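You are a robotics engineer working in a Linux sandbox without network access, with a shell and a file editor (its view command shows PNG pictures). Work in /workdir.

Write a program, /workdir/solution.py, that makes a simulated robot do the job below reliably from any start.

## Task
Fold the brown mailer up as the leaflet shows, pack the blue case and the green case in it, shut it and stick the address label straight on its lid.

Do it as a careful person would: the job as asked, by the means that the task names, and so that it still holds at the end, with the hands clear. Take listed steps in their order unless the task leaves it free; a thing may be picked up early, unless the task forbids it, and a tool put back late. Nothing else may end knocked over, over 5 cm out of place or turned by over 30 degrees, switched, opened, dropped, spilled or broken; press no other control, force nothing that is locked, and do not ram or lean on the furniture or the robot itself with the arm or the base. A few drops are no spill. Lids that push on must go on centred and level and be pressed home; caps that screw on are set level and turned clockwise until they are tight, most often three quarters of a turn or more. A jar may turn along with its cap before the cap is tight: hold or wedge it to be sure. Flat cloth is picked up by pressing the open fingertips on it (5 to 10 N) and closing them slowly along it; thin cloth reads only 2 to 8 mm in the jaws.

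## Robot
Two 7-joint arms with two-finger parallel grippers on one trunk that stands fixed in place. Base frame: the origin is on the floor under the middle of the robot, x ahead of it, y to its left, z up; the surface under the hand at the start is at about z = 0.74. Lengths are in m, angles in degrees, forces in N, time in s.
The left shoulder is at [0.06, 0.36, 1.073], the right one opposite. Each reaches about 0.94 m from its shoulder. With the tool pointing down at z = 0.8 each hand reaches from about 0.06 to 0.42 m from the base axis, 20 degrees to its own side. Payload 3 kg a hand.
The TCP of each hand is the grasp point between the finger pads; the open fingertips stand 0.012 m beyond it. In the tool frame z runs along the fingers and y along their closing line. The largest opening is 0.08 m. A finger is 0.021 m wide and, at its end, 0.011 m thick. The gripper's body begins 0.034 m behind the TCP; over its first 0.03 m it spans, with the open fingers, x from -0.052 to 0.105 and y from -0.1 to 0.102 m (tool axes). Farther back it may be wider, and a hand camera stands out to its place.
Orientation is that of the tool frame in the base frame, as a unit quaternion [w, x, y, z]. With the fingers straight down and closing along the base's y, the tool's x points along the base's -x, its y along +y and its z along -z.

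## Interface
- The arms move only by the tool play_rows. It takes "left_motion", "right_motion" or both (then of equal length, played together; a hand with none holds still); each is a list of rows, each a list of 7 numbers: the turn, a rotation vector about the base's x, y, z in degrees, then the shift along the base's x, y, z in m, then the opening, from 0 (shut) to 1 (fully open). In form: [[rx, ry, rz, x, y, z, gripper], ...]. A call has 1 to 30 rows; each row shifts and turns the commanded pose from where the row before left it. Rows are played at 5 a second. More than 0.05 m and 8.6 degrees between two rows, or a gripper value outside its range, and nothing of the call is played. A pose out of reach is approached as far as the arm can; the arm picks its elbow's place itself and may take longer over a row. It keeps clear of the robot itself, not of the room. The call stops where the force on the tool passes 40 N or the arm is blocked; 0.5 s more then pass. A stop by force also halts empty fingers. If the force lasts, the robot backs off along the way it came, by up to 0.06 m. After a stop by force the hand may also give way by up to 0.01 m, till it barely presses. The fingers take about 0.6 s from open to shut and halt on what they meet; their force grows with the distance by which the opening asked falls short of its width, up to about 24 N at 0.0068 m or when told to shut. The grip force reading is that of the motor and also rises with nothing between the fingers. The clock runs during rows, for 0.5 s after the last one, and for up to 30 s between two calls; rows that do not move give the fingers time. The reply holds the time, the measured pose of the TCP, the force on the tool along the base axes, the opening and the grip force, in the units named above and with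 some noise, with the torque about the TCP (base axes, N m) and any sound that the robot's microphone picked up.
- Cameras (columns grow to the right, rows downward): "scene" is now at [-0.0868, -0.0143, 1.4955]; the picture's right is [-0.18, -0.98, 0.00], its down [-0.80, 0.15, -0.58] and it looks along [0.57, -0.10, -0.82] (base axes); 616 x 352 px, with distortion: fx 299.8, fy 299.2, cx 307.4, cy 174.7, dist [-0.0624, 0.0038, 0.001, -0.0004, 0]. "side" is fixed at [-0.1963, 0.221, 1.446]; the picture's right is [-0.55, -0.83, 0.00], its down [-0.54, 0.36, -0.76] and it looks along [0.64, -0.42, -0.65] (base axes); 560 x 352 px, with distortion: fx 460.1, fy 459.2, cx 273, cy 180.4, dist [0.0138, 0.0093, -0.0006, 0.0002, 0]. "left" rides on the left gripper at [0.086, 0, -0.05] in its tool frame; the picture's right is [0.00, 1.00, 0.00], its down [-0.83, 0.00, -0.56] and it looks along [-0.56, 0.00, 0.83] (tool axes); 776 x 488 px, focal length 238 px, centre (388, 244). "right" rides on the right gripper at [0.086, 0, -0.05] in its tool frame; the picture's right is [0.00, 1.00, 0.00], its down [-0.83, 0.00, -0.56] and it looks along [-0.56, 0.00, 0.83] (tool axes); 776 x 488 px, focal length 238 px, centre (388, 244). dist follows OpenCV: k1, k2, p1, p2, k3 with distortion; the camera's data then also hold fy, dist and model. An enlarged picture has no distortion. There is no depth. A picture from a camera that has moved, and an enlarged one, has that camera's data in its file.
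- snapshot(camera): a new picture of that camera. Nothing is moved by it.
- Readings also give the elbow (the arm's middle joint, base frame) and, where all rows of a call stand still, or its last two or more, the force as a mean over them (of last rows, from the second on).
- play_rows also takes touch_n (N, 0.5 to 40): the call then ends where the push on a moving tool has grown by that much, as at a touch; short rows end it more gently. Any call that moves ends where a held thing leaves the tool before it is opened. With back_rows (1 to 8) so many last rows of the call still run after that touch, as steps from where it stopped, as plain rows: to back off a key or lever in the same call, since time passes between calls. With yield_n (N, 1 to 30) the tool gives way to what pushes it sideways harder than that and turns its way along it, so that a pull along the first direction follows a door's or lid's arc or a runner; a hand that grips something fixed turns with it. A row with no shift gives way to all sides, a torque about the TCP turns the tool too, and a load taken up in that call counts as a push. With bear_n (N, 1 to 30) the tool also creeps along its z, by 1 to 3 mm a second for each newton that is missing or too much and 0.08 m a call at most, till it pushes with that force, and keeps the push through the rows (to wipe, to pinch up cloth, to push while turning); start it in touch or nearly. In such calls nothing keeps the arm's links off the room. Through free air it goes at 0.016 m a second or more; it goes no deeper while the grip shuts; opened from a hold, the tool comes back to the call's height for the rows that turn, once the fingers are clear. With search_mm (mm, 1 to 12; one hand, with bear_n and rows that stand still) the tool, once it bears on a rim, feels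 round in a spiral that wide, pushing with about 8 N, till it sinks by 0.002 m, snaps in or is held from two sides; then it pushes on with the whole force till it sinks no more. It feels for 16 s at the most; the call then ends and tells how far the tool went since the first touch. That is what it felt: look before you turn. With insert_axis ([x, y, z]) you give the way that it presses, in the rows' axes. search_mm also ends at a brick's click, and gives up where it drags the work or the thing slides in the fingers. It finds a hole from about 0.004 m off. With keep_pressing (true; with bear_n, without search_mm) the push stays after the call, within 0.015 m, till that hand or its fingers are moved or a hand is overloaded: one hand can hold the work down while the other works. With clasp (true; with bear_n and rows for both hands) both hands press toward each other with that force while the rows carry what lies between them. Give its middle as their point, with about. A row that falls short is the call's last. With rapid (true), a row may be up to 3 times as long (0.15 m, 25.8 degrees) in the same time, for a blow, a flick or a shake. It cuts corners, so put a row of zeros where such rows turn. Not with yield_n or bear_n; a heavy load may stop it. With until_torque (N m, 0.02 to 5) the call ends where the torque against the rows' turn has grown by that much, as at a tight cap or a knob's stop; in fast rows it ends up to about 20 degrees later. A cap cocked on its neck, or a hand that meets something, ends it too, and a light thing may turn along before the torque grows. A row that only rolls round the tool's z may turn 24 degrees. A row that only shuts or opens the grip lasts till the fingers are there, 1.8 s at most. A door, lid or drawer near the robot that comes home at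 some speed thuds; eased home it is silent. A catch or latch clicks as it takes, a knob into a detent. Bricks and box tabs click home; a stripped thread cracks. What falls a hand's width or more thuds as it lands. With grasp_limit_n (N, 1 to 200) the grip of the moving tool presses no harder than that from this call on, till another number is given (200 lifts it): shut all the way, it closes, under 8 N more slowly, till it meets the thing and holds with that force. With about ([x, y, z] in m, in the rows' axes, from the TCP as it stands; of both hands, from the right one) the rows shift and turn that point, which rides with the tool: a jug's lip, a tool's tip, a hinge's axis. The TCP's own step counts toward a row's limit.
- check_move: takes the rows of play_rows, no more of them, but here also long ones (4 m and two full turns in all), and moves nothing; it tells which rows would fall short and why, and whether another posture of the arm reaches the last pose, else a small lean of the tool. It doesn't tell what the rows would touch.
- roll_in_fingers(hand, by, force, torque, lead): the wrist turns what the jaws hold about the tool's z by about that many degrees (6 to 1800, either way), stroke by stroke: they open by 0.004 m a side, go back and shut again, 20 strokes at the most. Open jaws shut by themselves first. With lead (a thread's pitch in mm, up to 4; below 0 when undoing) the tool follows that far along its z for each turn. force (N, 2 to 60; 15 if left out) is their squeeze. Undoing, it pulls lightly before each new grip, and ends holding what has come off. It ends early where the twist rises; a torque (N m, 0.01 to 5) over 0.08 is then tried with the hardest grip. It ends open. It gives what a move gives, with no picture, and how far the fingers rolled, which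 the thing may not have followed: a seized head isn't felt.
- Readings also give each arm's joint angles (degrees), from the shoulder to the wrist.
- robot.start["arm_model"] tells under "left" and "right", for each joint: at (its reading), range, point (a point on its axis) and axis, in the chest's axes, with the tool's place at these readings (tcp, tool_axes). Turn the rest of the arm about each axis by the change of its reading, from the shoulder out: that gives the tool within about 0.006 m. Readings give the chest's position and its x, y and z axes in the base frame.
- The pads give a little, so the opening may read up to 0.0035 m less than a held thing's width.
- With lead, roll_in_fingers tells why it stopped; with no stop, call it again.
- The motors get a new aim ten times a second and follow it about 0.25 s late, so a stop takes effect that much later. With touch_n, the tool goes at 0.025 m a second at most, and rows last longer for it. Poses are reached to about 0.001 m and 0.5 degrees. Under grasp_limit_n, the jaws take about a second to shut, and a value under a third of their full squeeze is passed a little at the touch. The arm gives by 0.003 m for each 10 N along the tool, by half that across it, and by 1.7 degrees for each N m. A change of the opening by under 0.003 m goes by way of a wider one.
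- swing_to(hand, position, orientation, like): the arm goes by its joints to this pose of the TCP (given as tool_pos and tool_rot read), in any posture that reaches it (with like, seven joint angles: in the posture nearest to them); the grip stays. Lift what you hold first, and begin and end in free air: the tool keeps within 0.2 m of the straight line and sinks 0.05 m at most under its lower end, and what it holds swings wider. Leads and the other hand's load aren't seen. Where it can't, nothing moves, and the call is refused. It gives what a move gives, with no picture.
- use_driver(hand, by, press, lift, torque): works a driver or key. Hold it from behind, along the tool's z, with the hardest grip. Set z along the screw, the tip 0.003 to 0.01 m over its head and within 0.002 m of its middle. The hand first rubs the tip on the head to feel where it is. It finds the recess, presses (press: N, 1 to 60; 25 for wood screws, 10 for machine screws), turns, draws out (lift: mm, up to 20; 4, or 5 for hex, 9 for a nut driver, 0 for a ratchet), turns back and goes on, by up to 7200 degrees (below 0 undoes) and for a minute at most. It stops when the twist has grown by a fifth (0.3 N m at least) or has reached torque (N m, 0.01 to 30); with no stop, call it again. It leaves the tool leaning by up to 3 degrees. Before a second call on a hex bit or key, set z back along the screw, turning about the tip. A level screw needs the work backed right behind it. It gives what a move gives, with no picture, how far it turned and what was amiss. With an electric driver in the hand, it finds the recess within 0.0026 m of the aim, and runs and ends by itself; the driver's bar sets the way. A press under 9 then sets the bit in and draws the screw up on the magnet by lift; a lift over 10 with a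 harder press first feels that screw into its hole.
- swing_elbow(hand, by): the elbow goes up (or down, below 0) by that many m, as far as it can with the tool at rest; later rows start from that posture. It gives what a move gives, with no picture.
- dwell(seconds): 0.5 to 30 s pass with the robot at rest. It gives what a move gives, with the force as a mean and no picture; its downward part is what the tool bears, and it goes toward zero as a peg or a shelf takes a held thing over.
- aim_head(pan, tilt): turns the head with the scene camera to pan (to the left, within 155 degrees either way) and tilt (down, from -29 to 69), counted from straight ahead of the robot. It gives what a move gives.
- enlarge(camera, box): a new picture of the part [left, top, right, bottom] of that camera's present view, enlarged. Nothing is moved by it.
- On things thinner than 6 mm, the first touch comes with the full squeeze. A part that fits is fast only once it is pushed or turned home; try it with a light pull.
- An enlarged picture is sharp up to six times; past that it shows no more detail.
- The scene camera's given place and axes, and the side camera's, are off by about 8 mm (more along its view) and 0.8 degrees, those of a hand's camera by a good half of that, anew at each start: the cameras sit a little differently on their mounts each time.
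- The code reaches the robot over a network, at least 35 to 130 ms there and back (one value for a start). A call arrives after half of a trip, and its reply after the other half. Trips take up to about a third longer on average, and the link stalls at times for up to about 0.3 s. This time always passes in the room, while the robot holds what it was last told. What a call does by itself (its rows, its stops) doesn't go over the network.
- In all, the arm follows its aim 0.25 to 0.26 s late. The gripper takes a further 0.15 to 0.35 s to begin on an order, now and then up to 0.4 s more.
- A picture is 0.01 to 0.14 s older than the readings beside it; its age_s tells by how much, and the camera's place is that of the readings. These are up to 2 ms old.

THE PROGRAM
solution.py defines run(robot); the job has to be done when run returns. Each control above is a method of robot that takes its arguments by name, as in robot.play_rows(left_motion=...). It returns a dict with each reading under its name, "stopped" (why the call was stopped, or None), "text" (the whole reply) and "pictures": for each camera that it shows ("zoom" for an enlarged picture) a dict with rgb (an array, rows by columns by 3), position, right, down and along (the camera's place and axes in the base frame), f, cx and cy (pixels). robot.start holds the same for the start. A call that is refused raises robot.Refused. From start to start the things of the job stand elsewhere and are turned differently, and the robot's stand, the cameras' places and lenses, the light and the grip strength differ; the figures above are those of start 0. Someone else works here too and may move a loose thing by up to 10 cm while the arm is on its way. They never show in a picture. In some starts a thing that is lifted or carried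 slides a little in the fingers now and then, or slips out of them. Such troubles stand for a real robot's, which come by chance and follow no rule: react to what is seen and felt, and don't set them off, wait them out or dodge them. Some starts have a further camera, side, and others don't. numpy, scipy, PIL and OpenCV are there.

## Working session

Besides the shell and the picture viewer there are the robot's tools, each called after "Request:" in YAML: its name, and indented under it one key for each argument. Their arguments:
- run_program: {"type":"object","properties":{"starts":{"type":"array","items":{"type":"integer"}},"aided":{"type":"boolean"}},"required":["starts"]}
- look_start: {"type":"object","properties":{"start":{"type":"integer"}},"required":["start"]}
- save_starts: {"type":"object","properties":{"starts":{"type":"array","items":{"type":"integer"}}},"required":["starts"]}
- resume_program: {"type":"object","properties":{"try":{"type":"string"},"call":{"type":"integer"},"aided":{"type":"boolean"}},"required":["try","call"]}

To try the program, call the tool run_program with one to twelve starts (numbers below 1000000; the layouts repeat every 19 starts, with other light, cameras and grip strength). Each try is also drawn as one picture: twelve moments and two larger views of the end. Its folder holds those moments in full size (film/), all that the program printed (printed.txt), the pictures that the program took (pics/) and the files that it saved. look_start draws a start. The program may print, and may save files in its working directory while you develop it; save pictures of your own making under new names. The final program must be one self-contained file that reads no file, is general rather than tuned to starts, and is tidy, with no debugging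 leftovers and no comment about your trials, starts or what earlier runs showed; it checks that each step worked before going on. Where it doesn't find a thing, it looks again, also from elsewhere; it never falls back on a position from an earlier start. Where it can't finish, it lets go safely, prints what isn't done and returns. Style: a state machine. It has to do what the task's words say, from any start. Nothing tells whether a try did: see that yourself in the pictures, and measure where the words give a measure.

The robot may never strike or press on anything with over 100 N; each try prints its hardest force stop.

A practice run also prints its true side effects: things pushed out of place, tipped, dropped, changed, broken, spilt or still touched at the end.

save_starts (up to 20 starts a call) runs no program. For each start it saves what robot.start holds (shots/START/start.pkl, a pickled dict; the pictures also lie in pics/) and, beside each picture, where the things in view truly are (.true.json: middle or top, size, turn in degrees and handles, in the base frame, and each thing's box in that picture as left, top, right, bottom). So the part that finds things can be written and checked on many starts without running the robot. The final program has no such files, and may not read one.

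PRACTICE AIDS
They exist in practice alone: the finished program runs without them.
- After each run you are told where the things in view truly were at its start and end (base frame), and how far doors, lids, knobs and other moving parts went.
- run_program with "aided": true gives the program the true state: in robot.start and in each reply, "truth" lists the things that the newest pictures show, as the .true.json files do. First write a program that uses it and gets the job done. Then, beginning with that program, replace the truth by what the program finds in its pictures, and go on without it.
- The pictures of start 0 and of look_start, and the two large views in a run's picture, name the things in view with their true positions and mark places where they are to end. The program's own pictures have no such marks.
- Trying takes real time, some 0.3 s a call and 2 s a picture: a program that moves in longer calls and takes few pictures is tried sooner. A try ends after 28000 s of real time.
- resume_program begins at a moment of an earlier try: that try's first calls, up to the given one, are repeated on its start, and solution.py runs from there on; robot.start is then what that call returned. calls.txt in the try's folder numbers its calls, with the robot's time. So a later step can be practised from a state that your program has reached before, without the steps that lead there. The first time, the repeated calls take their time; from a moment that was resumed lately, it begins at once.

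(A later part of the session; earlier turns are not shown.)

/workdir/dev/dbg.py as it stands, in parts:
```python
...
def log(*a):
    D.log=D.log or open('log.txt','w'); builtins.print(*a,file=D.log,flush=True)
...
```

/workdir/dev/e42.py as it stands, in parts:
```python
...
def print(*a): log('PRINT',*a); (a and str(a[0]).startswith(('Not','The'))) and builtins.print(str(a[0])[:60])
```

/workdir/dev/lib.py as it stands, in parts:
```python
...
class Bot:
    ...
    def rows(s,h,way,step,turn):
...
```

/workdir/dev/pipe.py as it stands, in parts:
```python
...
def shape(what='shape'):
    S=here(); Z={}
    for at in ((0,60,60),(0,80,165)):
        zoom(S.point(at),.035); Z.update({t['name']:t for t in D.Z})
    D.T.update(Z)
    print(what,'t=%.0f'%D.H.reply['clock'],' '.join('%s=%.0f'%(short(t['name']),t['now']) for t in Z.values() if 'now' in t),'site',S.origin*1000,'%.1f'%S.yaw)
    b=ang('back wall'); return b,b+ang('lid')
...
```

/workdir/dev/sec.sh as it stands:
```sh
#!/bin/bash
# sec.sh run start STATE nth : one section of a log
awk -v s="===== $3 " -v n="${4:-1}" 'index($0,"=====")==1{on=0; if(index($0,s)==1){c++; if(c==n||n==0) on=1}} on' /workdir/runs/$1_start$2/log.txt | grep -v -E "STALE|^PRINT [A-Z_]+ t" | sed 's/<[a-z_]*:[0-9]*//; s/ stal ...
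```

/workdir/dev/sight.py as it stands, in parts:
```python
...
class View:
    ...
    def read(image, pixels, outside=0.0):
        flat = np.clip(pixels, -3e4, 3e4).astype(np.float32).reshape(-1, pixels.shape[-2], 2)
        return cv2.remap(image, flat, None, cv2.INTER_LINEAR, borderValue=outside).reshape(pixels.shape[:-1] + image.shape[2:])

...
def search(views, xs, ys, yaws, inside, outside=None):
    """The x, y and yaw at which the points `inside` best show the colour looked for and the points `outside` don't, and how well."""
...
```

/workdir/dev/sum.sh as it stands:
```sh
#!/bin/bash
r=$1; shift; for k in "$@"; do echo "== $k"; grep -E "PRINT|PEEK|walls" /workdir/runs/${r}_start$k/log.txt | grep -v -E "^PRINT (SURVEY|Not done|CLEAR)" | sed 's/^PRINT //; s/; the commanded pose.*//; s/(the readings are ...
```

```bash
cd /workdir/dev; ls ../runs | tail -22 | tr '\n' ' '; W=130 ./sum.sh 065 4 9 0 14 2 8 11 16 5 6 | grep -v "PEEK \(over\|shut\)" | cut -c1-140 | head -230
```

```text
063_start16 063_start4 063_start6 063_start8 064_start11 064_start13 064_start16 064_start2 064_start4 064_start6 064_start8 064_start9 065_start0 065_start11 065_start14 065_start16 065_start2 065_start4 065_start5 065_start6 065_start8 065_start9 == 4
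  ! the case is not between the fingers
ARRANGE t138 #150 @357 35 -92 
FRONT_FLAP t182 #183 @357 35 -92 
  ! the front wall slipped off the finger
FRONT_FLAP t208 #201 @361 35 -93 
  ! the front wall slipped off the finger
FRONT_FLAP t238 #224 @363 34 -94 
  ! the front wall stands at only 1 degrees
FRONT_FLAP t266 #242 @363 34 -93 
  ! the front wall slipped off the finger
FRONT_FLAP t293 #260 @364 34 -94 
  ! the front wall slipped off the finger
FRONT_FLAP t319 #278 @364 34 -94 
  ! the front wall slipped off the finger
== 9
ARRANGE t91 #80 @423 -129 19 
  ! the left hand was stopped: out of reach
ARRANGE t182 #136 @362 -55 -89 
FRONT_FLAP t230 #173 @368 -56 -90 fw=39
TUCK_FLAP t259 #194 @363 -57 -88 tuck=10
  ! the tuck flap stands at only 10 degrees
TUCK_FLAP t293 #218 @363 -57 -88 tuck=40
BACK_WALL t363 #270 @363 -58 -88 bw=86 lid=6 lbe=-14 rbe=-14
  walls 84.8 78.2
FRONT_WALL t445 #333 @466 -57 -93 fw=85 bw=78 lfe=-15 rfe=-15
  walls 84.8 78.2
  walls 84.8 78.2
RIGHT_EARS t481 #373 @454 -56 -97 lbe=-10 rfe=91 rbe=94 rlw=8
RIGHT_FLAP t510 #393 @455 -57 -97 rwt=27 riw=6
RIGHT_WALL t565 #434 @450 -57 -98 bw=86 row=90 rwt=80 riw=15
  walls 84.8 84.6
  walls 84.8 84.6
LEFT_EARS t660 #523 @467 -128 -88 lfe=90 lbe=91 llw=3 rbe=89 rwt=95 riw=84
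LEFT_FLAP t689 #543 @468 -129 -89 lwt=9 liw=25
LEFT_WALL t729 #572 @468 -129 -89 low=90 lwt=26 liw=78
  cases {(-265.0, 253.0, 8.0, -3, 0), (4.0, -0.0, 11.0, -5, 0)}
  cases {(3.0, 5.0, 27.0, -3, 0), (4.0, -0.0, 11.0, -5, 0)}
PACK t792 #632 @466 -130 -87 lid=-18 lwt=82
LEFT_WING t818 #647 @459 -128 -82 lid=-5 llw=102
RIGHT_WING t855 #687 @456 -131 -85 tuck=-2 lwt=95 liw=85 rlw=94
SQUARE t855 #687 @456 -131 -85 
TUCK t890 #719 @463 -131 -84 lid=-12 tuck=52
  PEEK down [ 36.4 -21.6  83.4] F [ 0.6 -0.7  4.3] lid=68 rlw=94 rwt=94 fw=85 rfe=89 llw=101 riw=86 tuck=111 lwt=94 row=90 lfe=89
  PEEK pressed [ 37.2 -29.8  77.7] F [-1.  -1.   7.5] lid=92 rwt=93 rlw=94 rfe=89 fw=83 riw=86 tuck=88 lwt=93 low=90 row=90 lfe=89
  walls 83.1 84.3
SHUT t925 #755 @450 -131 -84 lid=92 tuck=88
LABEL t984 #808 @450 -131 -84 bw=91
  label [16.5 -5.8 59. ] 0.0 3
PRESS t1037 #844 @453 -132 -84 bw=88 lid=95 tuck=84
The mailer is folded, packed, shut and labelled.
== 0
  ! the case is not between the fingers
ARRANGE t207 #182 @360 -1 -89 
FRONT_FLAP t255 #220 @368 -1 -92 fw=38
TUCK_FLAP t283 #241 @363 -3 -90 tuck=8
  ! the tuck flap stands at only 8 degrees
TUCK_FLAP t289 #245 @363 -3 -90 
  ! the left hand was stopped: out of reach
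TUCK_FLAP t292 #249 @363 -3 -90 
  ! the left hand was stopped: out of reach
TUCK_FLAP t296 #253 @363 -3 -90 
  ! the left hand was stopped: out of reach
TUCK_FLAP t299 #257 @363 -3 -90 
  ! the left hand was stopped: out of reach
TUCK_FLAP t303 #261 @363 -3 -90 
  ! the left hand was stopped: out of reach
== 14
ARRANGE t135 #118 @360 -21 -90 
FRONT_FLAP t184 #157 @366 -21 -92 fw=38
TUCK_FLAP t212 #178 @362 -22 -90 tuck=6
  ! the tuck flap stands at only 6 degrees
TUCK_FLAP t217 #182 @362 -22 -90 
  ! the left hand was stopped: out of reach
TUCK_FLAP t221 #186 @362 -22 -90 
  ! the left hand was stopped: out of reach
TUCK_FLAP t225 #190 @362 -22 -90 
  ! the left hand was stopped: out of reach
TUCK_FLAP t228 #194 @362 -22 -90 
  ! the left hand was stopped: out of reach
TUCK_FLAP t231 #198 @362 -22 -90 
  ! the left hand was stopped: out of reach
== 2
  ! the left  row 12 (left hand): the held thing left the tool
ARRANGE t147 #131 @412 -17 -90 
FRONT_FLAP t194 #169 @419 -17 -88 fw=36
TUCK_FLAP t224 #191 @414 -16 -89 tuck=10
  ! the tuck flap stands at only 10 degrees
TUCK_FLAP t258 #215 @414 -16 -90 tuck=41
BACK_WALL t296 #250 @415 -15 -90 
  ! the right  row 1 (right hand): the held thing left the tool
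BACK_WALL t350 #286 @415 -15 -90 bw=85 lid=4 tuck=2 lbe=-12 rbe=-12
  walls 84.1 80.9
FRONT_WALL t410 #333 @465 -33 -93 fw=84 bw=81 lfe=-13 rfe=-13
  walls 84.1 80.9
  walls 84.1 80.9
RIGHT_EARS t447 #374 @466 -31 -93 lbe=-8 rfe=91 rbe=92 rlw=6
RIGHT_FLAP t476 #395 @466 -31 -93 rwt=9 riw=25
RIGHT_WALL t526 #434 @466 -31 -93 row=91 rwt=40 riw=61
  walls 86.8 81.5
  walls 86.8 82.2
LEFT_EARS t595 #507 @471 -39 -86 lfe=90 lbe=86 llw=4 rwt=91 riw=88
LEFT_FLAP t622 #527 @472 -40 -87 lwt=8 liw=26
LEFT_WALL t660 #557 @472 -40 -87 bw=84 low=88 lwt=21 liw=84
  ! the left  row 3 (left hand):  40 N 
LEFT_WALL t724 #613 @466 -26 -79 low=69 lwt=4 rwt=96 riw=84
  ! the tab did not click home
LEFT_WALL t780 #661 @463 -22 -77 low=80 lwt=-14 liw=90
  ! the tab did not click home
LEFT_WALL t835 #707 @462 -24 -76 low=65 lwt=-29 liw=98
  ! the tab did not click home
LEFT_WALL t889 #753 @462 -25 -76 lwt=-34
  ! the tab did not click home
LEFT_WALL t944 #799 @461 -25 -75 liw=102
  ! the tab did not click home
== 8
ARRANGE t80 #78 @470 -102 -90 
FRONT_FLAP t126 #115 @476 -103 -89 fw=37
TUCK_FLAP t156 #136 @469 -101 -90 tuck=8
  ! the tuck flap stands at only 8 degrees
TUCK_FLAP t190 #160 @469 -101 -91 tuck=40
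BACK_WALL t267 #214 @469 -101 -91 bw=86 lid=5 lbe=-13 rbe=-13
  walls 84.6 79.5
FRONT_WALL t331 #261 @477 -36 -89 fw=85 bw=80 lfe=-15 rfe=-15
  walls 84.6 79.5
  walls 84.6 79.5
RIGHT_EARS t369 #301 @466 -36 -94 lbe=-9 rfe=89 rbe=95 rlw=4
RIGHT_FLAP t400 #322 @467 -36 -93 rwt=8 riw=26
RIGHT_WALL t448 #357 @467 -36 -93 rfe=93 row=91 rwt=40 riw=63
  walls 84.9 69.8
  walls 84.9 69.8
LEFT_EARS t529 #431 @469 -131 -86 bw=70 lfe=89 lbe=94 rfe=90 rbe=90 rwt=94 riw=86
LEFT_FLAP t558 #451 @469 -131 -87 
  ! the side flap did not stay up
LEFT_FLAP t592 #475 @470 -132 -87 lwt=26 liw=8
LEFT_WALL t633 #503 @470 -132 -87 low=83 lwt=83 liw=18
  cases {(5.0, -1.0, 11.0, -5, 0), (-293.0, 173.0, 8.0, -3, 0)}
PACK t684 #552 @471 -132 -87 bw=65 lwt=90
  ! the left  row 14 (left hand): the held thing left the tool
PACK t705 #574 @471 -132 -87 
  ! the left  row 10 (left hand): the held thing left the tool
PACK t720 #592 @471 -132 -87 
  ! the left  row 3 (left hand):  55 N 
PACK t747 #620 @470 -133 -88 
  ! the left  row 3 (left hand):  40 N 
PACK t776 #648 @471 -134 -87 
  ! the left  row 3 (left hand):  62 N 
PACK t804 #676 @471 -134 -88 
  ! the left  row 3 (left hand):  40 N 
== 11
ARRANGE t112 #104 @495 -30 -90 
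FRONT_FLAP t157 #142 @503 -30 -88 fw=36
TUCK_FLAP t190 #164 @498 -29 -90 tuck=7
  ! the tuck flap stands at only 7 degrees
TUCK_FLAP t223 #188 @498 -29 -90 tuck=40
BACK_WALL t295 #242 @498 -29 -90 bw=85 lid=4 lbe=-12 rbe=-12
  walls 84.6 81.7
FRONT_WALL t351 #289 @505 -18 -90 fw=85 lfe=-15 rfe=-15
  walls 84.6 81.7
  walls 84.6 81.7
RIGHT_EARS t386 #329 @483 -9 -98 rfe=89 rbe=17
  ! the right back ear stands at only 17 degrees
  walls 84.0 83.4
RIGHT_EARS t447 #392 @490 -21 -95 lbe=-8 rbe=96 rlw=5
RIGHT_FLAP t474 #412 @491 -21 -94 rwt=29 riw=4
RIGHT_WALL t510 #440 @491 -21 -94 row=90 rwt=84 riw=12
  walls 87.9 69.7
  walls 87.9 69.7
LEFT_EARS t581 #513 @495 -40 -85 fw=88 bw=70 lfe=90 lbe=94 rbe=91 rwt=94 riw=85
LEFT_FLAP t609 #533 @495 -41 -85 
  ! the side flap did not stay up
LEFT_FLAP t638 #556 @495 -41 -85 
  ! the side flap did not stay up
LEFT_FLAP t670 #580 @495 -41 -85 
  ! the side flap did not stay up
LEFT_FLAP t700 #603 @495 -42 -85 
  ! the side flap did not stay up
LEFT_FLAP t729 #626 @495 -42 -85 
  ! the side flap did not stay up
LEFT_FLAP t761 #650 @495 -42 -85 
  ! the side flap did not stay up
== 16
ARRANGE t97 #91 @490 -43 -90 
FRONT_FLAP t144 #129 @497 -45 -88 fw=36
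TUCK_FLAP t172 #149 @492 -44 -89 tuck=10
  ! the tuck flap stands at only 10 degrees
TUCK_FLAP t206 #173 @491 -44 -90 tuck=40
BACK_WALL t272 #227 @491 -44 -90 bw=123 lid=6 lbe=-12 llw=4 rbe=-12
  walls 84.5 78.1
FRONT_WALL t335 #275 @496 35 -89 fw=84 bw=78 lfe=-14 rfe=-14
  walls 84.5 78.1
  walls 84.5 78.1
RIGHT_EARS t371 #315 @485 34 -93 lbe=-8 rfe=92 rbe=95 rlw=6
RIGHT_FLAP t401 #336 @485 34 -93 rwt=9 riw=25
RIGHT_WALL t454 #377 @481 33 -95 bw=86 row=90 rwt=28 riw=77
  walls 84.5 84.3
  walls 84.5 84.4
LEFT_EARS t548 #466 @488 -45 -87 lfe=89 lbe=91 rbe=90 rwt=95 riw=86 rlw=3
LEFT_FLAP t577 #487 @490 -46 -88 
  ! the side flap did not stay up
LEFT_FLAP t609 #511 @490 -47 -88 lwt=28 liw=6
LEFT_WALL t646 #539 @490 -47 -88 low=84 lwt=88 liw=15
  cases {(-272.0, 169.0, 8.0, -3, 0), (4.0, 3.0, 11.0, -6, 0)}
  cases {(3.0, 3.0, 27.0, -3, 0), (4.0, 4.0, 11.0, -6, 0)}
PACK t706 #599 @487 -46 -86 lid=-19
LEFT_WING t726 #614 @482 -45 -83 lid=-6 llw=95
RIGHT_WING t764 #654 @479 -48 -87 low=90 lwt=95 liw=84 rlw=95
SQUARE t764 #654 @479 -48 -87 
TUCK t798 #686 @484 -48 -86 lid=-13 tuck=53
  PEEK down [ 35.7 -20.8  84. ] F [ 0.6 -1.7  3.5] lfe=89 rfe=89 llw=94 riw=86 lid=60 row=90 rlw=95 lwt=95 fw=85 rwt=93 tuck=134
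SHUT t823 #705 @484 -47 -85 lid=60 tuck=134
  ! the right  row 6 (right hand):  44 N 
  PEEK down [ 35.6 -26.2  83.4] F [-0.7  0.3  0.9] lfe=89 rfe=89 llw=93 riw=86 lid=66 row=90 rlw=94 lwt=94 fw=84 rwt=93 tuck=114
  PEEK pressed [ 36.9 -37.   88.6] F [ 1.7 -2.3  9.5] low=90 lfe=89 rfe=89 llw=93 riw=86 lid=71 row=90 rlw=94 lwt=93 rwt=93 tuck=1
  walls 84.3 91.0
SHUT t877 #763 @434 -52 -84 bw=91 lid=40 tuck=78
  ! the lid stands at only 40 degrees
SHUT t918 #797 @437 -55 -85 llw=100
  ! the right  row 5 (right hand):  40 N 
  PEEK down [ 35.8 -17.6  81.9] F [ 0.9 -0.8  2.9] lfe=89 rfe=89 riw=93 llw=94 lid=80 row=89 rlw=94 lwt=88 fw=81 rwt=86 tuck=86
  PEEK pressed [ 36.7 -27.   76.3] F [ 1.5 -1.6  6.8] low=89 lfe=89 rfe=89 riw=93 lid=100 row=89 rlw=94 lwt=88 fw=81 rwt=86 tuck=7
  walls 81.0 80.7
SHUT t972 #853 @442 -54 -76 fw=81 bw=81 lid=58 lwt=88 liw=92 llw=94 rwt=86 riw=93
  ! the lid stands at only 58 degrees
  PEEK down [ 35.7 -19.5  89.6] F [ 0.3 -0.9 21.7] low=89 lfe=89 rfe=89 riw=94 lid=95 row=89 rlw=94 lwt=90 fw=82 rwt=86 tuck=10
  PEEK pressed [ 36.1 -28.5  78.8] F [ 2.2 -0.3  7.6] low=90 rfe=89 riw=94 llw=94 lid=90 row=90 rlw=94 lwt=90 rwt=86 tuck=-6 rbe=8
  walls 82.2 82.3
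SHUT t1027 #914 @301 -61 -121 lid=90 tuck=-6
LABEL t1085 #949 @301 -61 -121 
  label [ 20.4 -49.6  71. ] -1.0 109
```

```bash
cd /workdir/dev; cat e42.py | cut -c1-250; for k in 9 2 8 11 16 5 6; do echo == $k; awk '/^===== RIGHT_WALL/{on=1} /^===== LEFT_FLAP/{on=0} on' ../runs/065_start$k/log.txt | grep -E "PEEK|look|nudge_back_wall" | grep -v "^[0-9]" | head -7 | sed 's/ stale:.*//' | cut -c1-190; done
```

```text
def wpeek(w,tag):
    E=w.eyes; E.fresh=set(); h=w.hand
    if tag in('shut','freed','home'): return
    K=['front wall','back wall']+(['lid'] if D.state=='SHUT' else [])
    for k in K: E.angle(k)
    log('  PEEK',tag,w.site.local(w.hands.measured(h).p),'F',w.site.components(w.hands.force(h)),angs({k:E.A[k] for k in E.fresh}))
Worker.peek=wpeek
_exp=Job.expect
def exp(s,name,least):
    try: _exp(s,name,least)
    finally:
        if D.state.startswith(('RIGHT_E','FRONT_W','LEFT_E','SQ','SHUT')): log('  walls',s.eyes.angle('front wall'),s.eyes.angle('back wall'))
Job.expect=exp
def print(*a): log('PRINT',*a); (a and str(a[0]).startswith(('Not','The'))) and builtins.print(str(a[0])[:60])
== 9
   look 455 -57 yaw -96.7 tilt 0 fw=85 bw=70 lid=5 lfe=-15 lbe=-10 rfe=91 rbe=94 rwt=27 riw=6 rlw=8
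   look 450 -57 yaw -98.3 tilt 0 fw=83 bw=86 lid=8 lfe=-15 lbe=-10 rfe=91 rbe=94 rwt=27 riw=6 rlw=8
  PEEK over [74.1 -9.9 61.1] F [-0.2 -0.6  1.5] rbe=94 rwt=80 rfe=91 rlw=7 lbe=-10 riw=15 row=90 lfe=-15
   look 451 -57 yaw -98.1 tilt 0 fw=84 bw=86 lid=7 lfe=-15 lbe=-10 rfe=91 rbe=94 row=90 rwt=80 riw=15 rlw=7
   look 463 -158 yaw -92.5 tilt 0 fw=84 bw=85 lid=7 lfe=-15 lbe=-10 rfe=91 rbe=94 row=90 rwt=80 riw=15 rlw=5
   look 463 -158 yaw -92.5 tilt 0 fw=84 bw=85 lid=7 lfe=-15 lbe=-10 rfe=91 rbe=94 row=90 rwt=80 riw=15 rlw=5
   look 467 -140 yaw -91.4 tilt 0 fw=84 bw=85 lid=7 lfe=-15 lbe=-10 rfe=91 rbe=94 row=90 rwt=80 riw=15 rlw=5
== 2
   look 466 -31 yaw -92.9 tilt 0 fw=83 bw=81 lid=3 tuck=2 lfe=-13 lbe=-8 rfe=91 rbe=92 rwt=9 riw=25 rlw=5
  PEEK over [74.  -8.9 60.1] F [ 0.7 -1.1  1.2] rfe=93 row=91 lfe=-13 lbe=-8 riw=61 rbe=92 rlw=5 rwt=40
   look 466 -31 yaw -92.8 tilt 0 fw=83 bw=80 lfe=-13 lbe=-9 rfe=93 rbe=92 row=91 rwt=40 riw=61 rlw=5
   look 469 -45 yaw -91.1 tilt 0 fw=83 bw=80 lfe=-13 lbe=-9 rfe=93 rbe=92 row=91 rwt=40 riw=61 rlw=5
   look 469 -45 yaw -91.1 tilt 0 fw=83 bw=80 lfe=-13 lbe=-9 rfe=93 rbe=92 row=91 rwt=82 riw=61 rlw=5
   look 469 -45 yaw -91.1 tilt 0 fw=83 bw=80 lfe=-13 lbe=-9 rfe=89 rbe=89 row=89 rwt=82 riw=97 rlw=5
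   look 472 -39 yaw -87.8 tilt 0 fw=83 bw=82 lfe=-13 lbe=-9 rfe=89 rbe=91 row=90 rwt=89 riw=91 rlw=4
== 8
   look 467 -36 yaw -93.4 tilt 0 fw=83 bw=80 lid=4 lfe=-15 lbe=-9 rfe=89 rbe=95 rwt=8 riw=26 rlw=4
  PEEK over [75.2 -8.5 59.8] F [0.5 0.  2.2] rwt=40 riw=63 rfe=93 lfe=-15 lbe=-9 fw=83 rbe=95 row=91
   look 467 -36 yaw -93.3 tilt 0 fw=83 bw=70 lid=4 lfe=-14 lbe=-9 rfe=93 rbe=95 row=91 rwt=40 riw=63 rlw=4
   look 472 -134 yaw -90.0 tilt 0 fw=83 bw=70 lid=4 lfe=-14 lbe=-9 rfe=93 rbe=95 row=91 rwt=40 riw=63 rlw=4
   look 472 -134 yaw -90.0 tilt 0 fw=83 bw=70 lid=4 lfe=-14 lbe=-9 rfe=93 rbe=95 row=91 rwt=40 riw=63 rlw=4
   look 472 -134 yaw -90.0 tilt 0 fw=83 bw=70 lid=4 lfe=-14 lbe=-9 rfe=89 rbe=89 row=89 rwt=86 riw=94 rlw=4
   look 472 -130 yaw -88.9 tilt 0 fw=84 bw=70 lid=3 lfe=-14 lbe=-9 rfe=89 rbe=89 row=90 rwt=93 riw=87 rlw=3
== 11
   look 491 -21 yaw -94.2 tilt 0 fw=84 bw=83 lid=2 lfe=-15 lbe=-8 rfe=89 rbe=96 rwt=29 riw=4 rlw=5
  PEEK over [75.2 -9.1 59.2] F [1.1 0.9 1. ] rfe=90 rbe=96 fw=83 row=90 lfe=-15 rwt=84 lbe=-8 riw=12
   look 492 -21 yaw -93.9 tilt 0 fw=84 bw=70 lid=3 lfe=-15 lbe=-8 rfe=90 rbe=96 row=90 rwt=84 riw=12 rlw=5
   look 500 -43 yaw -90.6 tilt 0 fw=84 bw=70 lid=3 lfe=-15 lbe=-8 rfe=90 rbe=96 row=90 rwt=90 riw=12 rlw=5
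   look 500 -43 yaw -90.6 tilt 0 fw=84 bw=70 lid=3 lfe=-15 lbe=-8 rfe=90 rbe=96 row=90 rwt=90 riw=12 rlw=5
   look 500 -43 yaw -90.6 tilt 0 fw=84 bw=70 lid=3 lfe=-15 lbe=-8 rfe=89 rbe=90 row=89 rwt=90 riw=90 rlw=5
   look 500 -39 yaw -88.9 tilt 0 fw=84 bw=70 lid=3 lfe=-15 lbe=-8 rfe=90 rbe=90 row=90 rwt=95 riw=85 rlw=4
== 16
   look 486 34 yaw -93.1 tilt 0 fw=84 bw=70 lid=5 lfe=-14 lbe=-8 rfe=92 rbe=95 rwt=9 riw=25 rlw=6
   look 481 33 yaw -94.7 tilt 0 fw=84 bw=86 lid=8 lfe=-14 lbe=-8 rfe=92 rbe=95 rwt=9 riw=25 rlw=6
  PEEK over [74.5 -9.  57.2] F [0.4 1.9 1.1] lfe=-14 lbe=-8 rfe=92 riw=77 row=90 rlw=6 rwt=28 rbe=95
   look 481 33 yaw -94.4 tilt 0 fw=84 bw=86 lid=7 lfe=-14 lbe=-8 rfe=92 rbe=95 row=90 rwt=28 riw=77 rlw=6
   look 486 -77 yaw -92.0 tilt 0 fw=84 bw=84 lid=7 lfe=-14 lbe=-8 rfe=92 rbe=95 row=90 rwt=80 riw=77 rlw=6
   look 486 -77 yaw -92.0 tilt 0 fw=84 bw=84 lid=7 lfe=-14 lbe=-8 rfe=92 rbe=95 row=90 rwt=80 riw=77 rlw=6
   look 488 -56 yaw -91.1 tilt 0 fw=84 bw=84 lid=7 lfe=-14 lbe=-8 rfe=92 rbe=95 row=90 rwt=80 riw=77 rlw=6
== 5
   look 458 -51 yaw -96.1 tilt 0 fw=84 bw=70 lid=3 lfe=-13 lbe=-9 rfe=87 rbe=95 rwt=9 riw=24 rlw=4
   look 453 -52 yaw -98.0 tilt 0 fw=84 bw=86 lid=8 lfe=-13 lbe=-9 rfe=87 rbe=95 rwt=9 riw=24 rlw=4
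  PEEK over [76.  -8.9 60.8] F [0.7 0.2 2.7] rbe=95 rlw=4 rwt=36 rfe=90 riw=68 lfe=-13 lbe=-9 row=90
   look 453 -54 yaw -98.0 tilt 11 fw=84 bw=86 lid=8 lfe=-13 lbe=-9 low=6 lwt=4 rfe=87 rbe=88 row=68 rwt=3 riw=76 rlw=3
   look 453 -56 yaw -97.8 tilt 0 fw=84 bw=86 lid=8 lfe=-13 lbe=-9 rfe=87 rbe=88 row=47 riw=76 rlw=3
  PEEK over [78.6 -9.1 63.5] F [ 7.2  0.6 12.4] rbe=88 rlw=3 rwt=-10 rfe=87 riw=83 lfe=-13 lbe=-9 row=68
   look 454 -53 yaw -98.0 tilt 10 fw=84 bw=86 lid=8 lfe=-13 lbe=-9 low=5 lwt=4 rfe=86 rbe=86 row=65 rwt=3 riw=78 rlw=3
== 6
   look 551 10 yaw -92.2 tilt 0 fw=84 bw=68 lid=5 lfe=-12 lbe=-8 rfe=88 rbe=96 rwt=24 riw=9 rlw=5
   look 545 9 yaw -94.2 tilt 0 fw=83 bw=86 lid=8 lfe=-12 lbe=-8 rfe=88 rbe=96 rwt=24 riw=9 rlw=5
  PEEK over [ 75.7 -10.3  59.5] F [0.  1.3 1.2] riw=19 row=90 rbe=96 rfe=90 rlw=5 lfe=-12 lbe=-8 rwt=78
   look 545 10 yaw -94.2 tilt 0 fw=83 bw=84 lid=8 lfe=-12 lbe=-9 rfe=90 rbe=96 row=90 rwt=78 riw=19 rlw=5
   look 555 -63 yaw -91.7 tilt 0 fw=83 bw=84 lid=7 lfe=-12 lbe=-9 rfe=90 rbe=96 row=90 rwt=90 riw=19 rlw=5
   look 555 -63 yaw -91.7 tilt 0 fw=83 bw=84 lid=7 lfe=-12 lbe=-9 rfe=90 rbe=96 row=90 rwt=90 riw=19 rlw=5
   look 555 -63 yaw -91.7 tilt 0 fw=83 bw=84 lid=7 lfe=-12 lbe=-9 rfe=89 rbe=89 row=89 rwt=90 riw=89 rlw=5
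```

```bash
cd /workdir/dev; ./sec.sh 065 11 RIGHT_WALL 1 150; ./sec.sh 065 11 LEFT_FLAP 1 150 | tail -18;  ./sec.sh 065 11 RIGHT_FLAP 1 150 | tail -15
```

```text
===== RIGHT_WALL call 412
416 t478 rise:451 R p[158  -2 249] F[ 0 -1 -1] w0.0
417 t479 swing:226 R p[220 -12 252] F[0 0 0] w0.0 q[ 19 -19  -4 155   7  35  14]
418 t481 travel:460 R p[220 -12  94] F[0 0 1] w0.0
   look 491 -21 yaw -94.2 tilt 0 fw=84 bw=83 lid=2 lfe=-15 lbe=-8 rfe=89 rbe=96 rwt=29 riw=4 rlw=5
422 t482 roll_side:684 R p[218 -10  37] F[ 0 -1  0] w0.0
423 t485 roll_side:685 R p[180 -11  47] F[1 1 0] w0.0
424 t488 roll_side:686 R p[121 -10  78] F[ 1 -1  1] w74.0
425 t490 roll_side:687 R p[75 -9 59] F[1 1 1] w50.2
  PEEK over [75.2 -9.1 59.2] F [1.1 0.9 1. ] rfe=90 rbe=96 fw=83 row=90 lfe=-15 rwt=84 lbe=-8 riw=12
430 t493 roll_side:689 R p[ 66 -11  35] F[-1  1  1] w44.4
431 t495 latch_side:698 R p[ 79 -10  36] F[-1 -2  2] w13.6
432 t496 latch_side:700 R p[ 80 -11  36] F[-1 -1  5] w8.5
433 t498 latch_side:702 R p[ 80 -11  36] F[-1  2  2] w9.0
434 t500 latch_side:703 R p[80 -9 31] F[1 1 6] w9.8 heard: click
435 t502 bear:437 R p[ 80 -11  27] F[ 0 -1  8] w9.8
436 t504 bear:437 R p[ 81 -10  26] F[ 2 -4 16] w9.8
437 t506 latch_side:706 R p[ 81 -10  27] F[-1 -3  4] w15.6
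438 t506 latch_side:707 R p[80 -9 37] F[ 0 -1  1] w15.6
439 t508 latch_side:710 R p[ 76 -10  35] F[1 1 1] w35.5
440 t510 latch_side:711 R p[ 62 -10  92] F[0 0 0] w70.0
516 t588 travel:460 L p[-184   -1   52] F[1 1 0] w60.5
   look 495 -40 yaw -85.2 tilt 0 fw=88 bw=71 lid=2 lfe=90 lbe=94 rfe=90 rbe=90 row=90 rwt=94 riw=85 rlw=5
520 t589 raise_flap:548 L p[-185    1   31] F[0 1 0] w60.5
521 t591 land:486 L p[-185    0   18] F[0 1 1] w60.5
522 t593 bear:437 L p[-184    0   15] F[ 1 -1  4] w60.5
523 t594 raise_flap:551 L p[-183   -1   15] F[-1  0  0] w60.3
524 t596 bear:437 L p[-178   -1   15] F[-3  0  1] w60.6
525 t598 bear:437 L p[-178   -1   15] F[-3  0 -1] w60.7
526 t599 bear:437 L p[-178   -1   15] F[-2  0  4] w60.6
527 t601 bear:437 L p[-178   -1   15] F[-2  0  5] w60.7
528 t604 raise_flap:566 L p[-173    0   42] F[-2 -1  0] w60.7
529 t607 raise_flap:571 L p[-123   -1   73] F[0 0 0] w60.4
530 t609 raise_flap:572 L p[-159   -2   87] F[ 0  0 -1] w60.4
   look 495 -41 yaw -85.2 tilt 0 fw=88 bw=71 lid=2 lfe=90 lbe=94 rfe=90 rbe=90 row=90 rwt=94 riw=85 rlw=5
PRINT Trouble raising the left side: the side flap did not stay up
534 t610 draw_off:482 L p[-160   -2   88] F[0 0 0] w68.6
535 t612 draw_off:482 L p[-162    0  138] F[ 0  0 -1] w68.6
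536 t613 draw_off:482 L p[-163   -1  168] F[0 0 0] w68.6
394 t452 swing:226 R p[184  -1 251] F[1 1 0] w60.3 q[  6 -13  13 146   9  45  18]
395 t454 travel:460 R p[186   2  53] F[-1 -1  0] w60.3
   look 490 -21 yaw -94.6 tilt 0 fw=84 bw=83 lid=2 lfe=-15 lbe=-8 rfe=89 rbe=96 rlw=5
399 t455 raise_flap:548 R p[186  -1  31] F[-1  0  0] w60.3
400 t457 land:486 R p[186   1  18] F[1 0 0] w60.3
401 t459 bear:437 R p[186   1  14] F[ 0 -1  4] w59.9
402 t460 raise_flap:551 R p[186   0  14] F[ 0 -1  0] w60.2
403 t462 bear:437 R p[178   0  15] F[ 0 -1  0] w60.2
404 t464 bear:437 R p[177   1  15] F[4 1 0] w60.7
405 t465 bear:437 R p[177   1  14] F[ 5 -1  5] w60.7
406 t466 bear:437 R p[177   1  14] F[ 4 -1  5] w60.7
407 t470 raise_flap:566 R p[173   2  42] F[3 0 0] w60.4
408 t473 raise_flap:571 R p[124   0  73] F[ 1 -1  1] w60.4
409 t474 raise_flap:572 R p[160  -1  87] F[0 0 0] w60.1
   look 491 -21 yaw -94.2 tilt 0 fw=84 bw=83 lid=2 lfe=-15 lbe=-8 rfe=89 rbe=96 rwt=29 riw=4 rlw=5
```

```bash
cd /workdir/dev; cat > st1.py <<'E'
import re,glob,sys
for f in sorted(glob.glob('../runs/06[3-9]_start*/log.txt')+glob.glob('../runs/07*_start*/log.txt')):
    T=open(f).read().split('===== ')
    for s in T:
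        if re.match(sys.argv[1],s):
            L=s.split('\n'); rows=[l for l in L if re.match(r'\d+ t\d+ (bear:\d+<)?raise_flap',l)]
            g=lambda l:re.search(r'([LR]) p\[(.*?)\] F\[(.*?)\]',l).groups()
            k=[i for i,l in enumerate(rows) if 'bear' in l]
            if not k: continue
            look=[l for l in L if l.startswith('   look')][-1]
            h=g(rows[0])[0]
            print(f[8:19].rstrip('/l'),L[0][:10],h,'|'.join(' '.join(g(rows[i])[1].split()[::2])+' F'+','.join(g(rows[i])[2].split()) for i in range(k[-1]-1,min(len(rows),k[-1]+2))),re.findall(h.lower()+r'(?:ow|wt|iw)=-?\d+' if 'FRONT' not in sys.argv[1] and 'TUCK' not in sys.argv[1] else r'(?:fw|tuck)=-?\d+',look))
E
python st1.py "(LEFT|RIGHT)_FLAP"
```

```text
063_start16 RIGHT_FLAP R 218 12 F3,1,2|218 12 F6,2,3|204 41 F0,0,0 []
063_start16 RIGHT_FLAP R 178 15 F3,0,4|178 15 F4,0,5|172 43 F3,0,0 ['rwt=28', 'riw=5']
063_start16 LEFT_FLAP  L -217 13 F-5,0,4|-217 13 F-3,0,3|-203 40 F0,0,0 []
063_start16 LEFT_FLAP  L -177 14 F-4,0,5|-177 14 F-4,0,2|-172 43 F-4,-1,0 ['lwt=10', 'liw=24']
063_start8 RIGHT_FLAP R 218 13 F3,0,3|218 13 F4,0,4|206 41 F0,0,0 []
063_start8 RIGHT_FLAP R 178 15 F4,0,5|178 15 F6,0,8|173 43 F3,1,0 ['rwt=28', 'riw=6']
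064_start11 RIGHT_FLAP R 177 14 F6,0,5|177 14 F6,0,6|172 44 F5,0,1 ['rwt=8', 'riw=25']
064_start13 RIGHT_FLAP R 178 14 F4,-1,5|178 14 F4,-2,5|173 43 F4,0,0 ['rwt=10', 'riw=24']
064_start13 LEFT_FLAP  L -176 14 F-4,0,4|-176 13 F-5,1,6|-173 42 F-5,0,1 ['lwt=9', 'liw=24']
064_start16 RIGHT_FLAP R 178 15 F3,0,4|178 15 F4,-1,4|173 43 F4,-1,0 ['rwt=9', 'riw=26']
064_start2 RIGHT_FLAP R 177 14 F4,-1,5|177 14 F4,0,5|173 42 F3,0,0 ['rwt=8', 'riw=26']
064_start6 RIGHT_FLAP R 177 15 F3,0,4|177 15 F3,-1,5|174 42 F4,-1,1 ['rwt=9', 'riw=24']
064_start8 RIGHT_FLAP R 178 14 F3,0,3|178 14 F3,0,3|172 42 F3,0,1 ['rwt=29', 'riw=4']
065_start11 RIGHT_FLAP R 177 14 F5,-1,5|177 14 F4,-1,5|173 42 F3,0,0 ['rwt=29', 'riw=4']
065_start11 LEFT_FLAP  L -178 15 F-2,0,4|-178 15 F-2,0,5|-173 42 F-2,-1,0 []
065_start11 LEFT_FLAP  L -177 15 F-6,0,6|-177 15 F-3,0,4|-173 42 F-5,-1,0 []
065_start11 LEFT_FLAP  L -177 14 F-4,-2,3|-177 14 F-4,1,3|-174 42 F-3,-1,0 []
065_start11 LEFT_FLAP  L -178 14 F-4,0,4|-178 14 F-4,0,3|-173 42 F-4,-1,1 []
065_start11 LEFT_FLAP  L -178 15 F-5,0,3|-178 15 F-4,0,4|-173 44 F-3,0,0 []
065_start11 LEFT_FLAP  L -176 15 F-3,0,4|-176 15 F-3,0,4|-174 42 F-5,0,2 []
065_start16 RIGHT_FLAP R 177 15 F5,-1,5|177 15 F3,1,3|174 44 F3,2,1 ['rwt=9', 'riw=25']
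065_start16 LEFT_FLAP  L -176 14 F-4,-1,4|-176 14 F-4,-1,5|-172 45 F-4,0,0 ['lwt=3', 'liw=2']
065_start16 LEFT_FLAP  L -177 14 F-2,-1,3|-177 14 F-4,0,2|-171 43 F-3,1,1 ['lwt=28', 'liw=6']
065_start2 RIGHT_FLAP R 177 14 F4,0,2|177 14 F4,0,3|172 43 F4,1,1 ['rwt=9', 'riw=25']
065_start2 LEFT_FLAP  L -177 15 F-3,-1,4|-177 15 F-4,0,4|-174 41 F-2,1,0 ['lwt=8', 'liw=26']
065_start5 RIGHT_FLAP R 178 16 F4,-2,4|178 16 F4,0,5|174 43 F4,1,1 ['rwt=9', 'riw=24']
065_start6 RIGHT_FLAP R 177 14 F3,0,5|177 14 F5,0,5|173 44 F4,2,0 ['rwt=24', 'riw=9']
065_start6 LEFT_FLAP  L -181 14 F-2,0,3|-181 14 F-4,0,5|-172 43 F-4,0,1 ['lwt=27', 'liw=6']
065_start8 RIGHT_FLAP R 177 15 F4,-1,5|177 15 F3,-2,5|172 42 F3,0,1 ['rwt=8', 'riw=26']
065_start8 LEFT_FLAP  L -178 15 F-3,-2,3|-178 15 F-4,-2,4|-172 44 F-4,0,0 []
065_start8 LEFT_FLAP  L -182 15 F-3,0,4|-180 14 F-4,-1,5|-171 43 F-3,0,0 ['lwt=26', 'liw=8']
065_start9 RIGHT_FLAP R 181 14 F3,0,3|179 15 F3,1,3|172 42 F3,1,1 ['rwt=27', 'riw=6']
065_start9 LEFT_FLAP  L -177 15 F-4,1,5|-177 15 F-3,1,4|-174 42 F-4,0,1 ['lwt=9', 'liw=25']
```

```bash
cd /workdir/dev; cat > st1.py <<'E'
import re,glob,sys
for f in sorted(glob.glob('../runs/%s_start*/log.txt'%sys.argv[2])):
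    T=open(f).read().split('===== ')
    for s in T:
        if re.match(sys.argv[1],s):
            L=s.split('\n'); rows=[l for l in L if re.match(r'\d+ t\d+ (bear:\d+<)?raise_flap',l)]
            g=lambda l:re.search(r'([LR]) p\[(.*?)\] F\[(.*?)\]',l).groups()
            k=[i for i,l in enumerate(rows) if 'bear' in l]
            if not k: continue
            look=[l for l in L if l.startswith('   look')][-1]
            h=g(rows[0])[0]; side='FRONT' not in L[0] and 'TUCK' not in L[0]; j=0 if side else 1
            print(f[8:19].rstrip('/l'),L[0][:7],h,'|'.join('%s %s F%s,%s'%(g(rows[i])[1].split()[j],g(rows[i])[1].split()[2],g(rows[i])[2].split()[j],g(rows[i])[2].split()[2]) for i in range(k[-1],len(rows)-1+(len(rows)-k[-1]<3))),*re.findall(h.lower()+r'(?:ow|wt|iw)=-?\d+' if side else r'(?:fw|tuck)=-?\d+',look))
E
python st1.py "(FRONT|TUCK)_FLAP" "065"; python st1.py "(FRONT)_FLAP" "06[34]" | grep start4
```

```text
065_start0 FRONT_F L -70 13 F-8,5|-64 36 F-9,-1|-17 65 F-4,2 fw=38
065_start0 TUCK_FL L 212 14 F5,3|209 36 F6,0|166 60 F0,1 fw=38 tuck=8
065_start11 FRONT_F R -74 12 F-6,4|-68 36 F-8,0|-21 67 F-4,1 fw=36
065_start11 TUCK_FL R 213 14 F5,2|210 35 F7,0|167 59 F1,0 fw=36 tuck=7
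065_start11 TUCK_FL R 211 14 F5,2|208 36 F5,0|165 60 F3,1 fw=36 tuck=40
065_start14 FRONT_F L -71 13 F-8,4|-63 37 F-10,-1|-16 65 F-3,2 fw=38
065_start14 TUCK_FL L 212 14 F4,4|208 37 F5,0|166 59 F0,-1 fw=38 tuck=6
065_start16 FRONT_F R -73 13 F-5,3|-68 37 F-8,-1|-20 64 F-3,1 fw=36
065_start16 TUCK_FL R 217 16 F4,4|211 35 F6,1|166 59 F0,0 fw=36 tuck=10
065_start16 TUCK_FL R 213 15 F6,3|206 37 F7,0|165 61 F3,1 fw=36 tuck=40
065_start2 FRONT_F R -72 13 F-6,5|-68 38 F-7,-2|-21 64 F-4,1 fw=36
065_start2 TUCK_FL R 213 14 F5,3|210 36 F6,0|168 59 F0,0 fw=36 tuck=10
065_start2 TUCK_FL R 211 14 F7,2|207 38 F7,0|165 59 F3,1 fw=36 tuck=41
065_start4 FRONT_F L -71 15 F-8,4|-43 41 F1,1
065_start4 FRONT_F L -72 15 F-11,7|-37 41 F-1,-1
065_start4 FRONT_F L -74 13 F-6,5|-56 41 F0,0|-11 68 F0,1
065_start4 FRONT_F L -112 12 F-10,5|-85 38 F1,-1
065_start4 FRONT_F L -74 15 F-7,6|-48 41 F0,-1
065_start4 FRONT_F L -71 14 F-13,8|-37 39 F0,0
065_start5 FRONT_F L -72 13 F-6,6|-67 37 F-8,-1|-20 64 F-4,0 fw=38
065_start5 TUCK_FL L 212 15 F5,1|209 36 F7,1|168 57 F0,0 fw=38 tuck=7
065_start5 TUCK_FL L 212 14 F6,2|207 38 F7,1|165 60 F2,1 fw=38 tuck=41
065_start6 FRONT_F R -74 12 F-5,4|-66 36 F-7,-2|-19 67 F-3,1 fw=35
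065_start6 TUCK_FL R 215 15 F1,2|210 35 F6,0|169 59 F2,2 fw=35 tuck=37
065_start8 FRONT_F R -72 13 F-7,5|-68 36 F-8,-1|-20 65 F-3,0 fw=37
065_start8 TUCK_FL R 214 14 F6,3|210 36 F6,-1|167 59 F0,0 fw=37 tuck=8
065_start8 TUCK_FL R 212 14 F8,3|207 37 F6,0|165 60 F3,2 fw=37 tuck=40
065_start9 FRONT_F L -72 13 F-8,4|-65 36 F-10,-1|-17 67 F-4,1 fw=39
065_start9 TUCK_FL L 213 14 F6,3|211 38 F5,0|166 60 F0,0 fw=39 tuck=10
065_start9 TUCK_FL L 213 15 F7,2|207 38 F6,1|166 59 F4,0 fw=39 tuck=40
063_start4 FRONT_F R -73 14 F-6,4|-45 40 F0,0
063_start4 FRONT_F R -74 14 F-7,3|-48 41 F0,0
063_start4 FRONT_F R -73 14 F-6,5|-47 42 F1,0
063_start4 FRONT_F R -73 14 F-8,5|-51 41 F0,0
064_start4 FRONT_F L -72 15 F-6,3|-48 42 F0,0
064_start4 FRONT_F L -113 11 F-6,6|-90 38 F-1,0
064_start4 FRONT_F L -72 15 F-6,5|-50 42 F0,0
```

```bash
cd /workdir; ls shots/4/pics; python - <<'E'
import cv2,numpy as np,glob
ims=[cv2.imread(f) for f in sorted(glob.glob('shots/4/pics/*.png'))]
print([i.shape for i in ims])
W=780
ims=[cv2.resize(i,(W,int(i.shape[0]*W/i.shape[1]))) for i in ims]
H=max(i.shape[0] for i in ims); ims=[np.vstack([i,np.zeros((H-i.shape[0],W,3),'u1')]) for i in ims]
while len(ims)<4: ims.append(ims[0]*0)
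cv2.imwrite('/tmp/m.png',np.vstack([np.hstack(ims[:2]),np.hstack(ims[2:4])]))
E
```

```text
000_left.json
000_left.png
000_left.true.json
000_right.json
000_right.png
000_right.true.json
000_scene.json
000_scene.png
000_scene.true.json
000_side.json
000_side.png
000_side.true.json
[(488, 776, 3), (488, 776, 3), (352, 616, 3), (352, 560, 3)]
```

View /tmp/m.png

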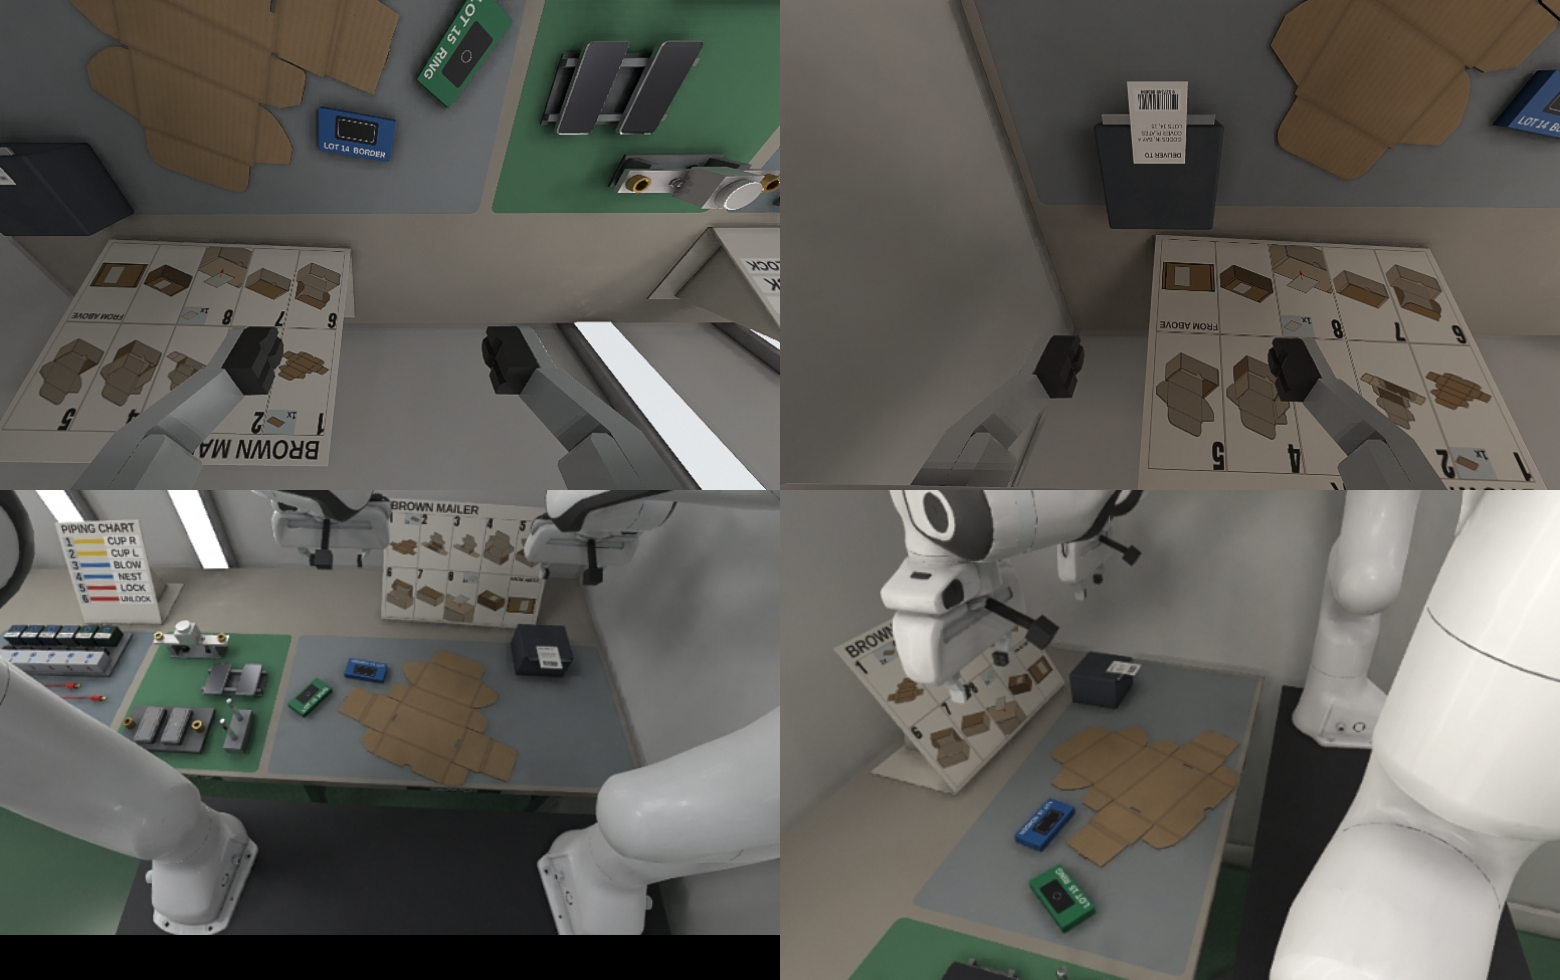

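```bash
cd /workdir/dev; cat off.py | cut -c1-200; cat v4.py | cut -c1-200
```

```text
"""offline helpers"""
import os; os.environ['OMP_NUM_THREADS']=os.environ['OPENBLAS_NUM_THREADS']='1'
import glob,sys,time
from data import *
for f in 'core kin shape sight eyes'.split():
    if os.path.exists(f+'.py'): exec(compile(open(f+'.py').read(),f+'.py','exec'))
cv2.setNumThreads(1); np.set_printoptions(precision=1,suppress=True,linewidth=220)
M=mailer_model()
def short(n): return {'lid':'lid','tuck flap':'tuck'}.get(n,''.join(w[0] for w in n.split()))
class R0:
    def __init__(s,model,reply): s.start=dict(reply,arm_model=model)
def hands_of(L): return Hands(R0(L['model'],L['looks'][0]['reply']))
def tstate(l): return vec(*l['site'][0][:2]*1000,l['site'][1],*[l['angles'][n] for n in M.names[1:]])
def cam(f): return {'zoom':'scene'}.get(f.split('_')[-1][:-4],f.split('_')[-1][:-4])
def draw(v,model,state,im=None,col=(0,255,0)):
    if im is None: im=np.clip(255*(v.rgb/max(60,np.percentile(v.rgb,99)))**.8,0,255).astype('u1')[...,::-1].copy(); m=v.robot_depth<1e4; im[m]=im[m]*.7+[70,0,0]
    c,_=cv2.findContours(v.silhouette(model.solids(state)),cv2.RETR_LIST,cv2.CHAIN_APPROX_NONE); cv2.drawContours(im,c,-1,col,1); return im
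def sheet(ims,cols=3,w=660,h=415,out='/tmp/m.png'):
    T=[]
    for im in ims:
        k=min(w/im.shape[1],h/im.shape[0]); im=cv2.resize(im,None,fx=k,fy=k,interpolation=cv2.INTER_AREA if k<1 else cv2.INTER_LINEAR)[:h,:w]; t=np.zeros((h,w,3),'u1'); t[:im.shape[0],:im.shape[1]]=im
    while len(T)%cols: T.append(T[0]*0)
    cv2.imwrite(out,np.vstack([np.hstack(T[i:i+cols]) for i in range(0,len(T),cols)]))
DIRS=sorted(glob.glob('../data/*'))
"""survey + case + label looks"""
from rp import *
def tr(l,name): return [Site(vec(*t['centre'][:2],TABLE),t['yaw']) for t in l['truth'] if t['name']==name]
def er(S,Ts,p): 
    if not Ts: return 'no truth'
    T=min(Ts,key=lambda T:np.linalg.norm(T.origin-S.origin)); return np.r_[T.local(S.origin)[:2],wrap(S.yaw-T.yaw,p)]
def go(d):
    L=looks(d); H=hands_of(L); E=Rep(None,H); E.l=l=L['looks'][0]; t0=time.time(); o=d[8:].ljust(12); ff=E.fit_case; fm=E.fit_mailer; log=[]
    def fc(v,c):
        try: ff(v,c)
        finally: log.append('%s s%.1f m%.2f %s'%(c[0],E.score,E.fit.matched,er(site_of(E.fit.state),tr(l,'case'),180)))
    def fma(v): fm(v); log.append('M m%.2f %s'%(E.fit.matched,er(E.site,tr(l,'brown mailer'),360)))
    E.fit_case=fc; E.fit_mailer=fma
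    try: E.survey()
    except Trouble as t: log.append(str(t))
    st=pickle.load(open('../shots/%s/start.pkl'%d.split('start')[1],'rb'))
    return o+' %s '%E.mat+' | '.join(log)+' | L s%.1f m%.2f %s'%(E.score,E.fit.matched,er(site_of(E.fit.state),tr(l,'address label'),360))+' %.0fs'%(time.time()-t0)
from multiprocessing import Pool
for o in Pool(2).imap(go,[d for d in DIRS if '065' in d or '13' in d]): print(o)
```

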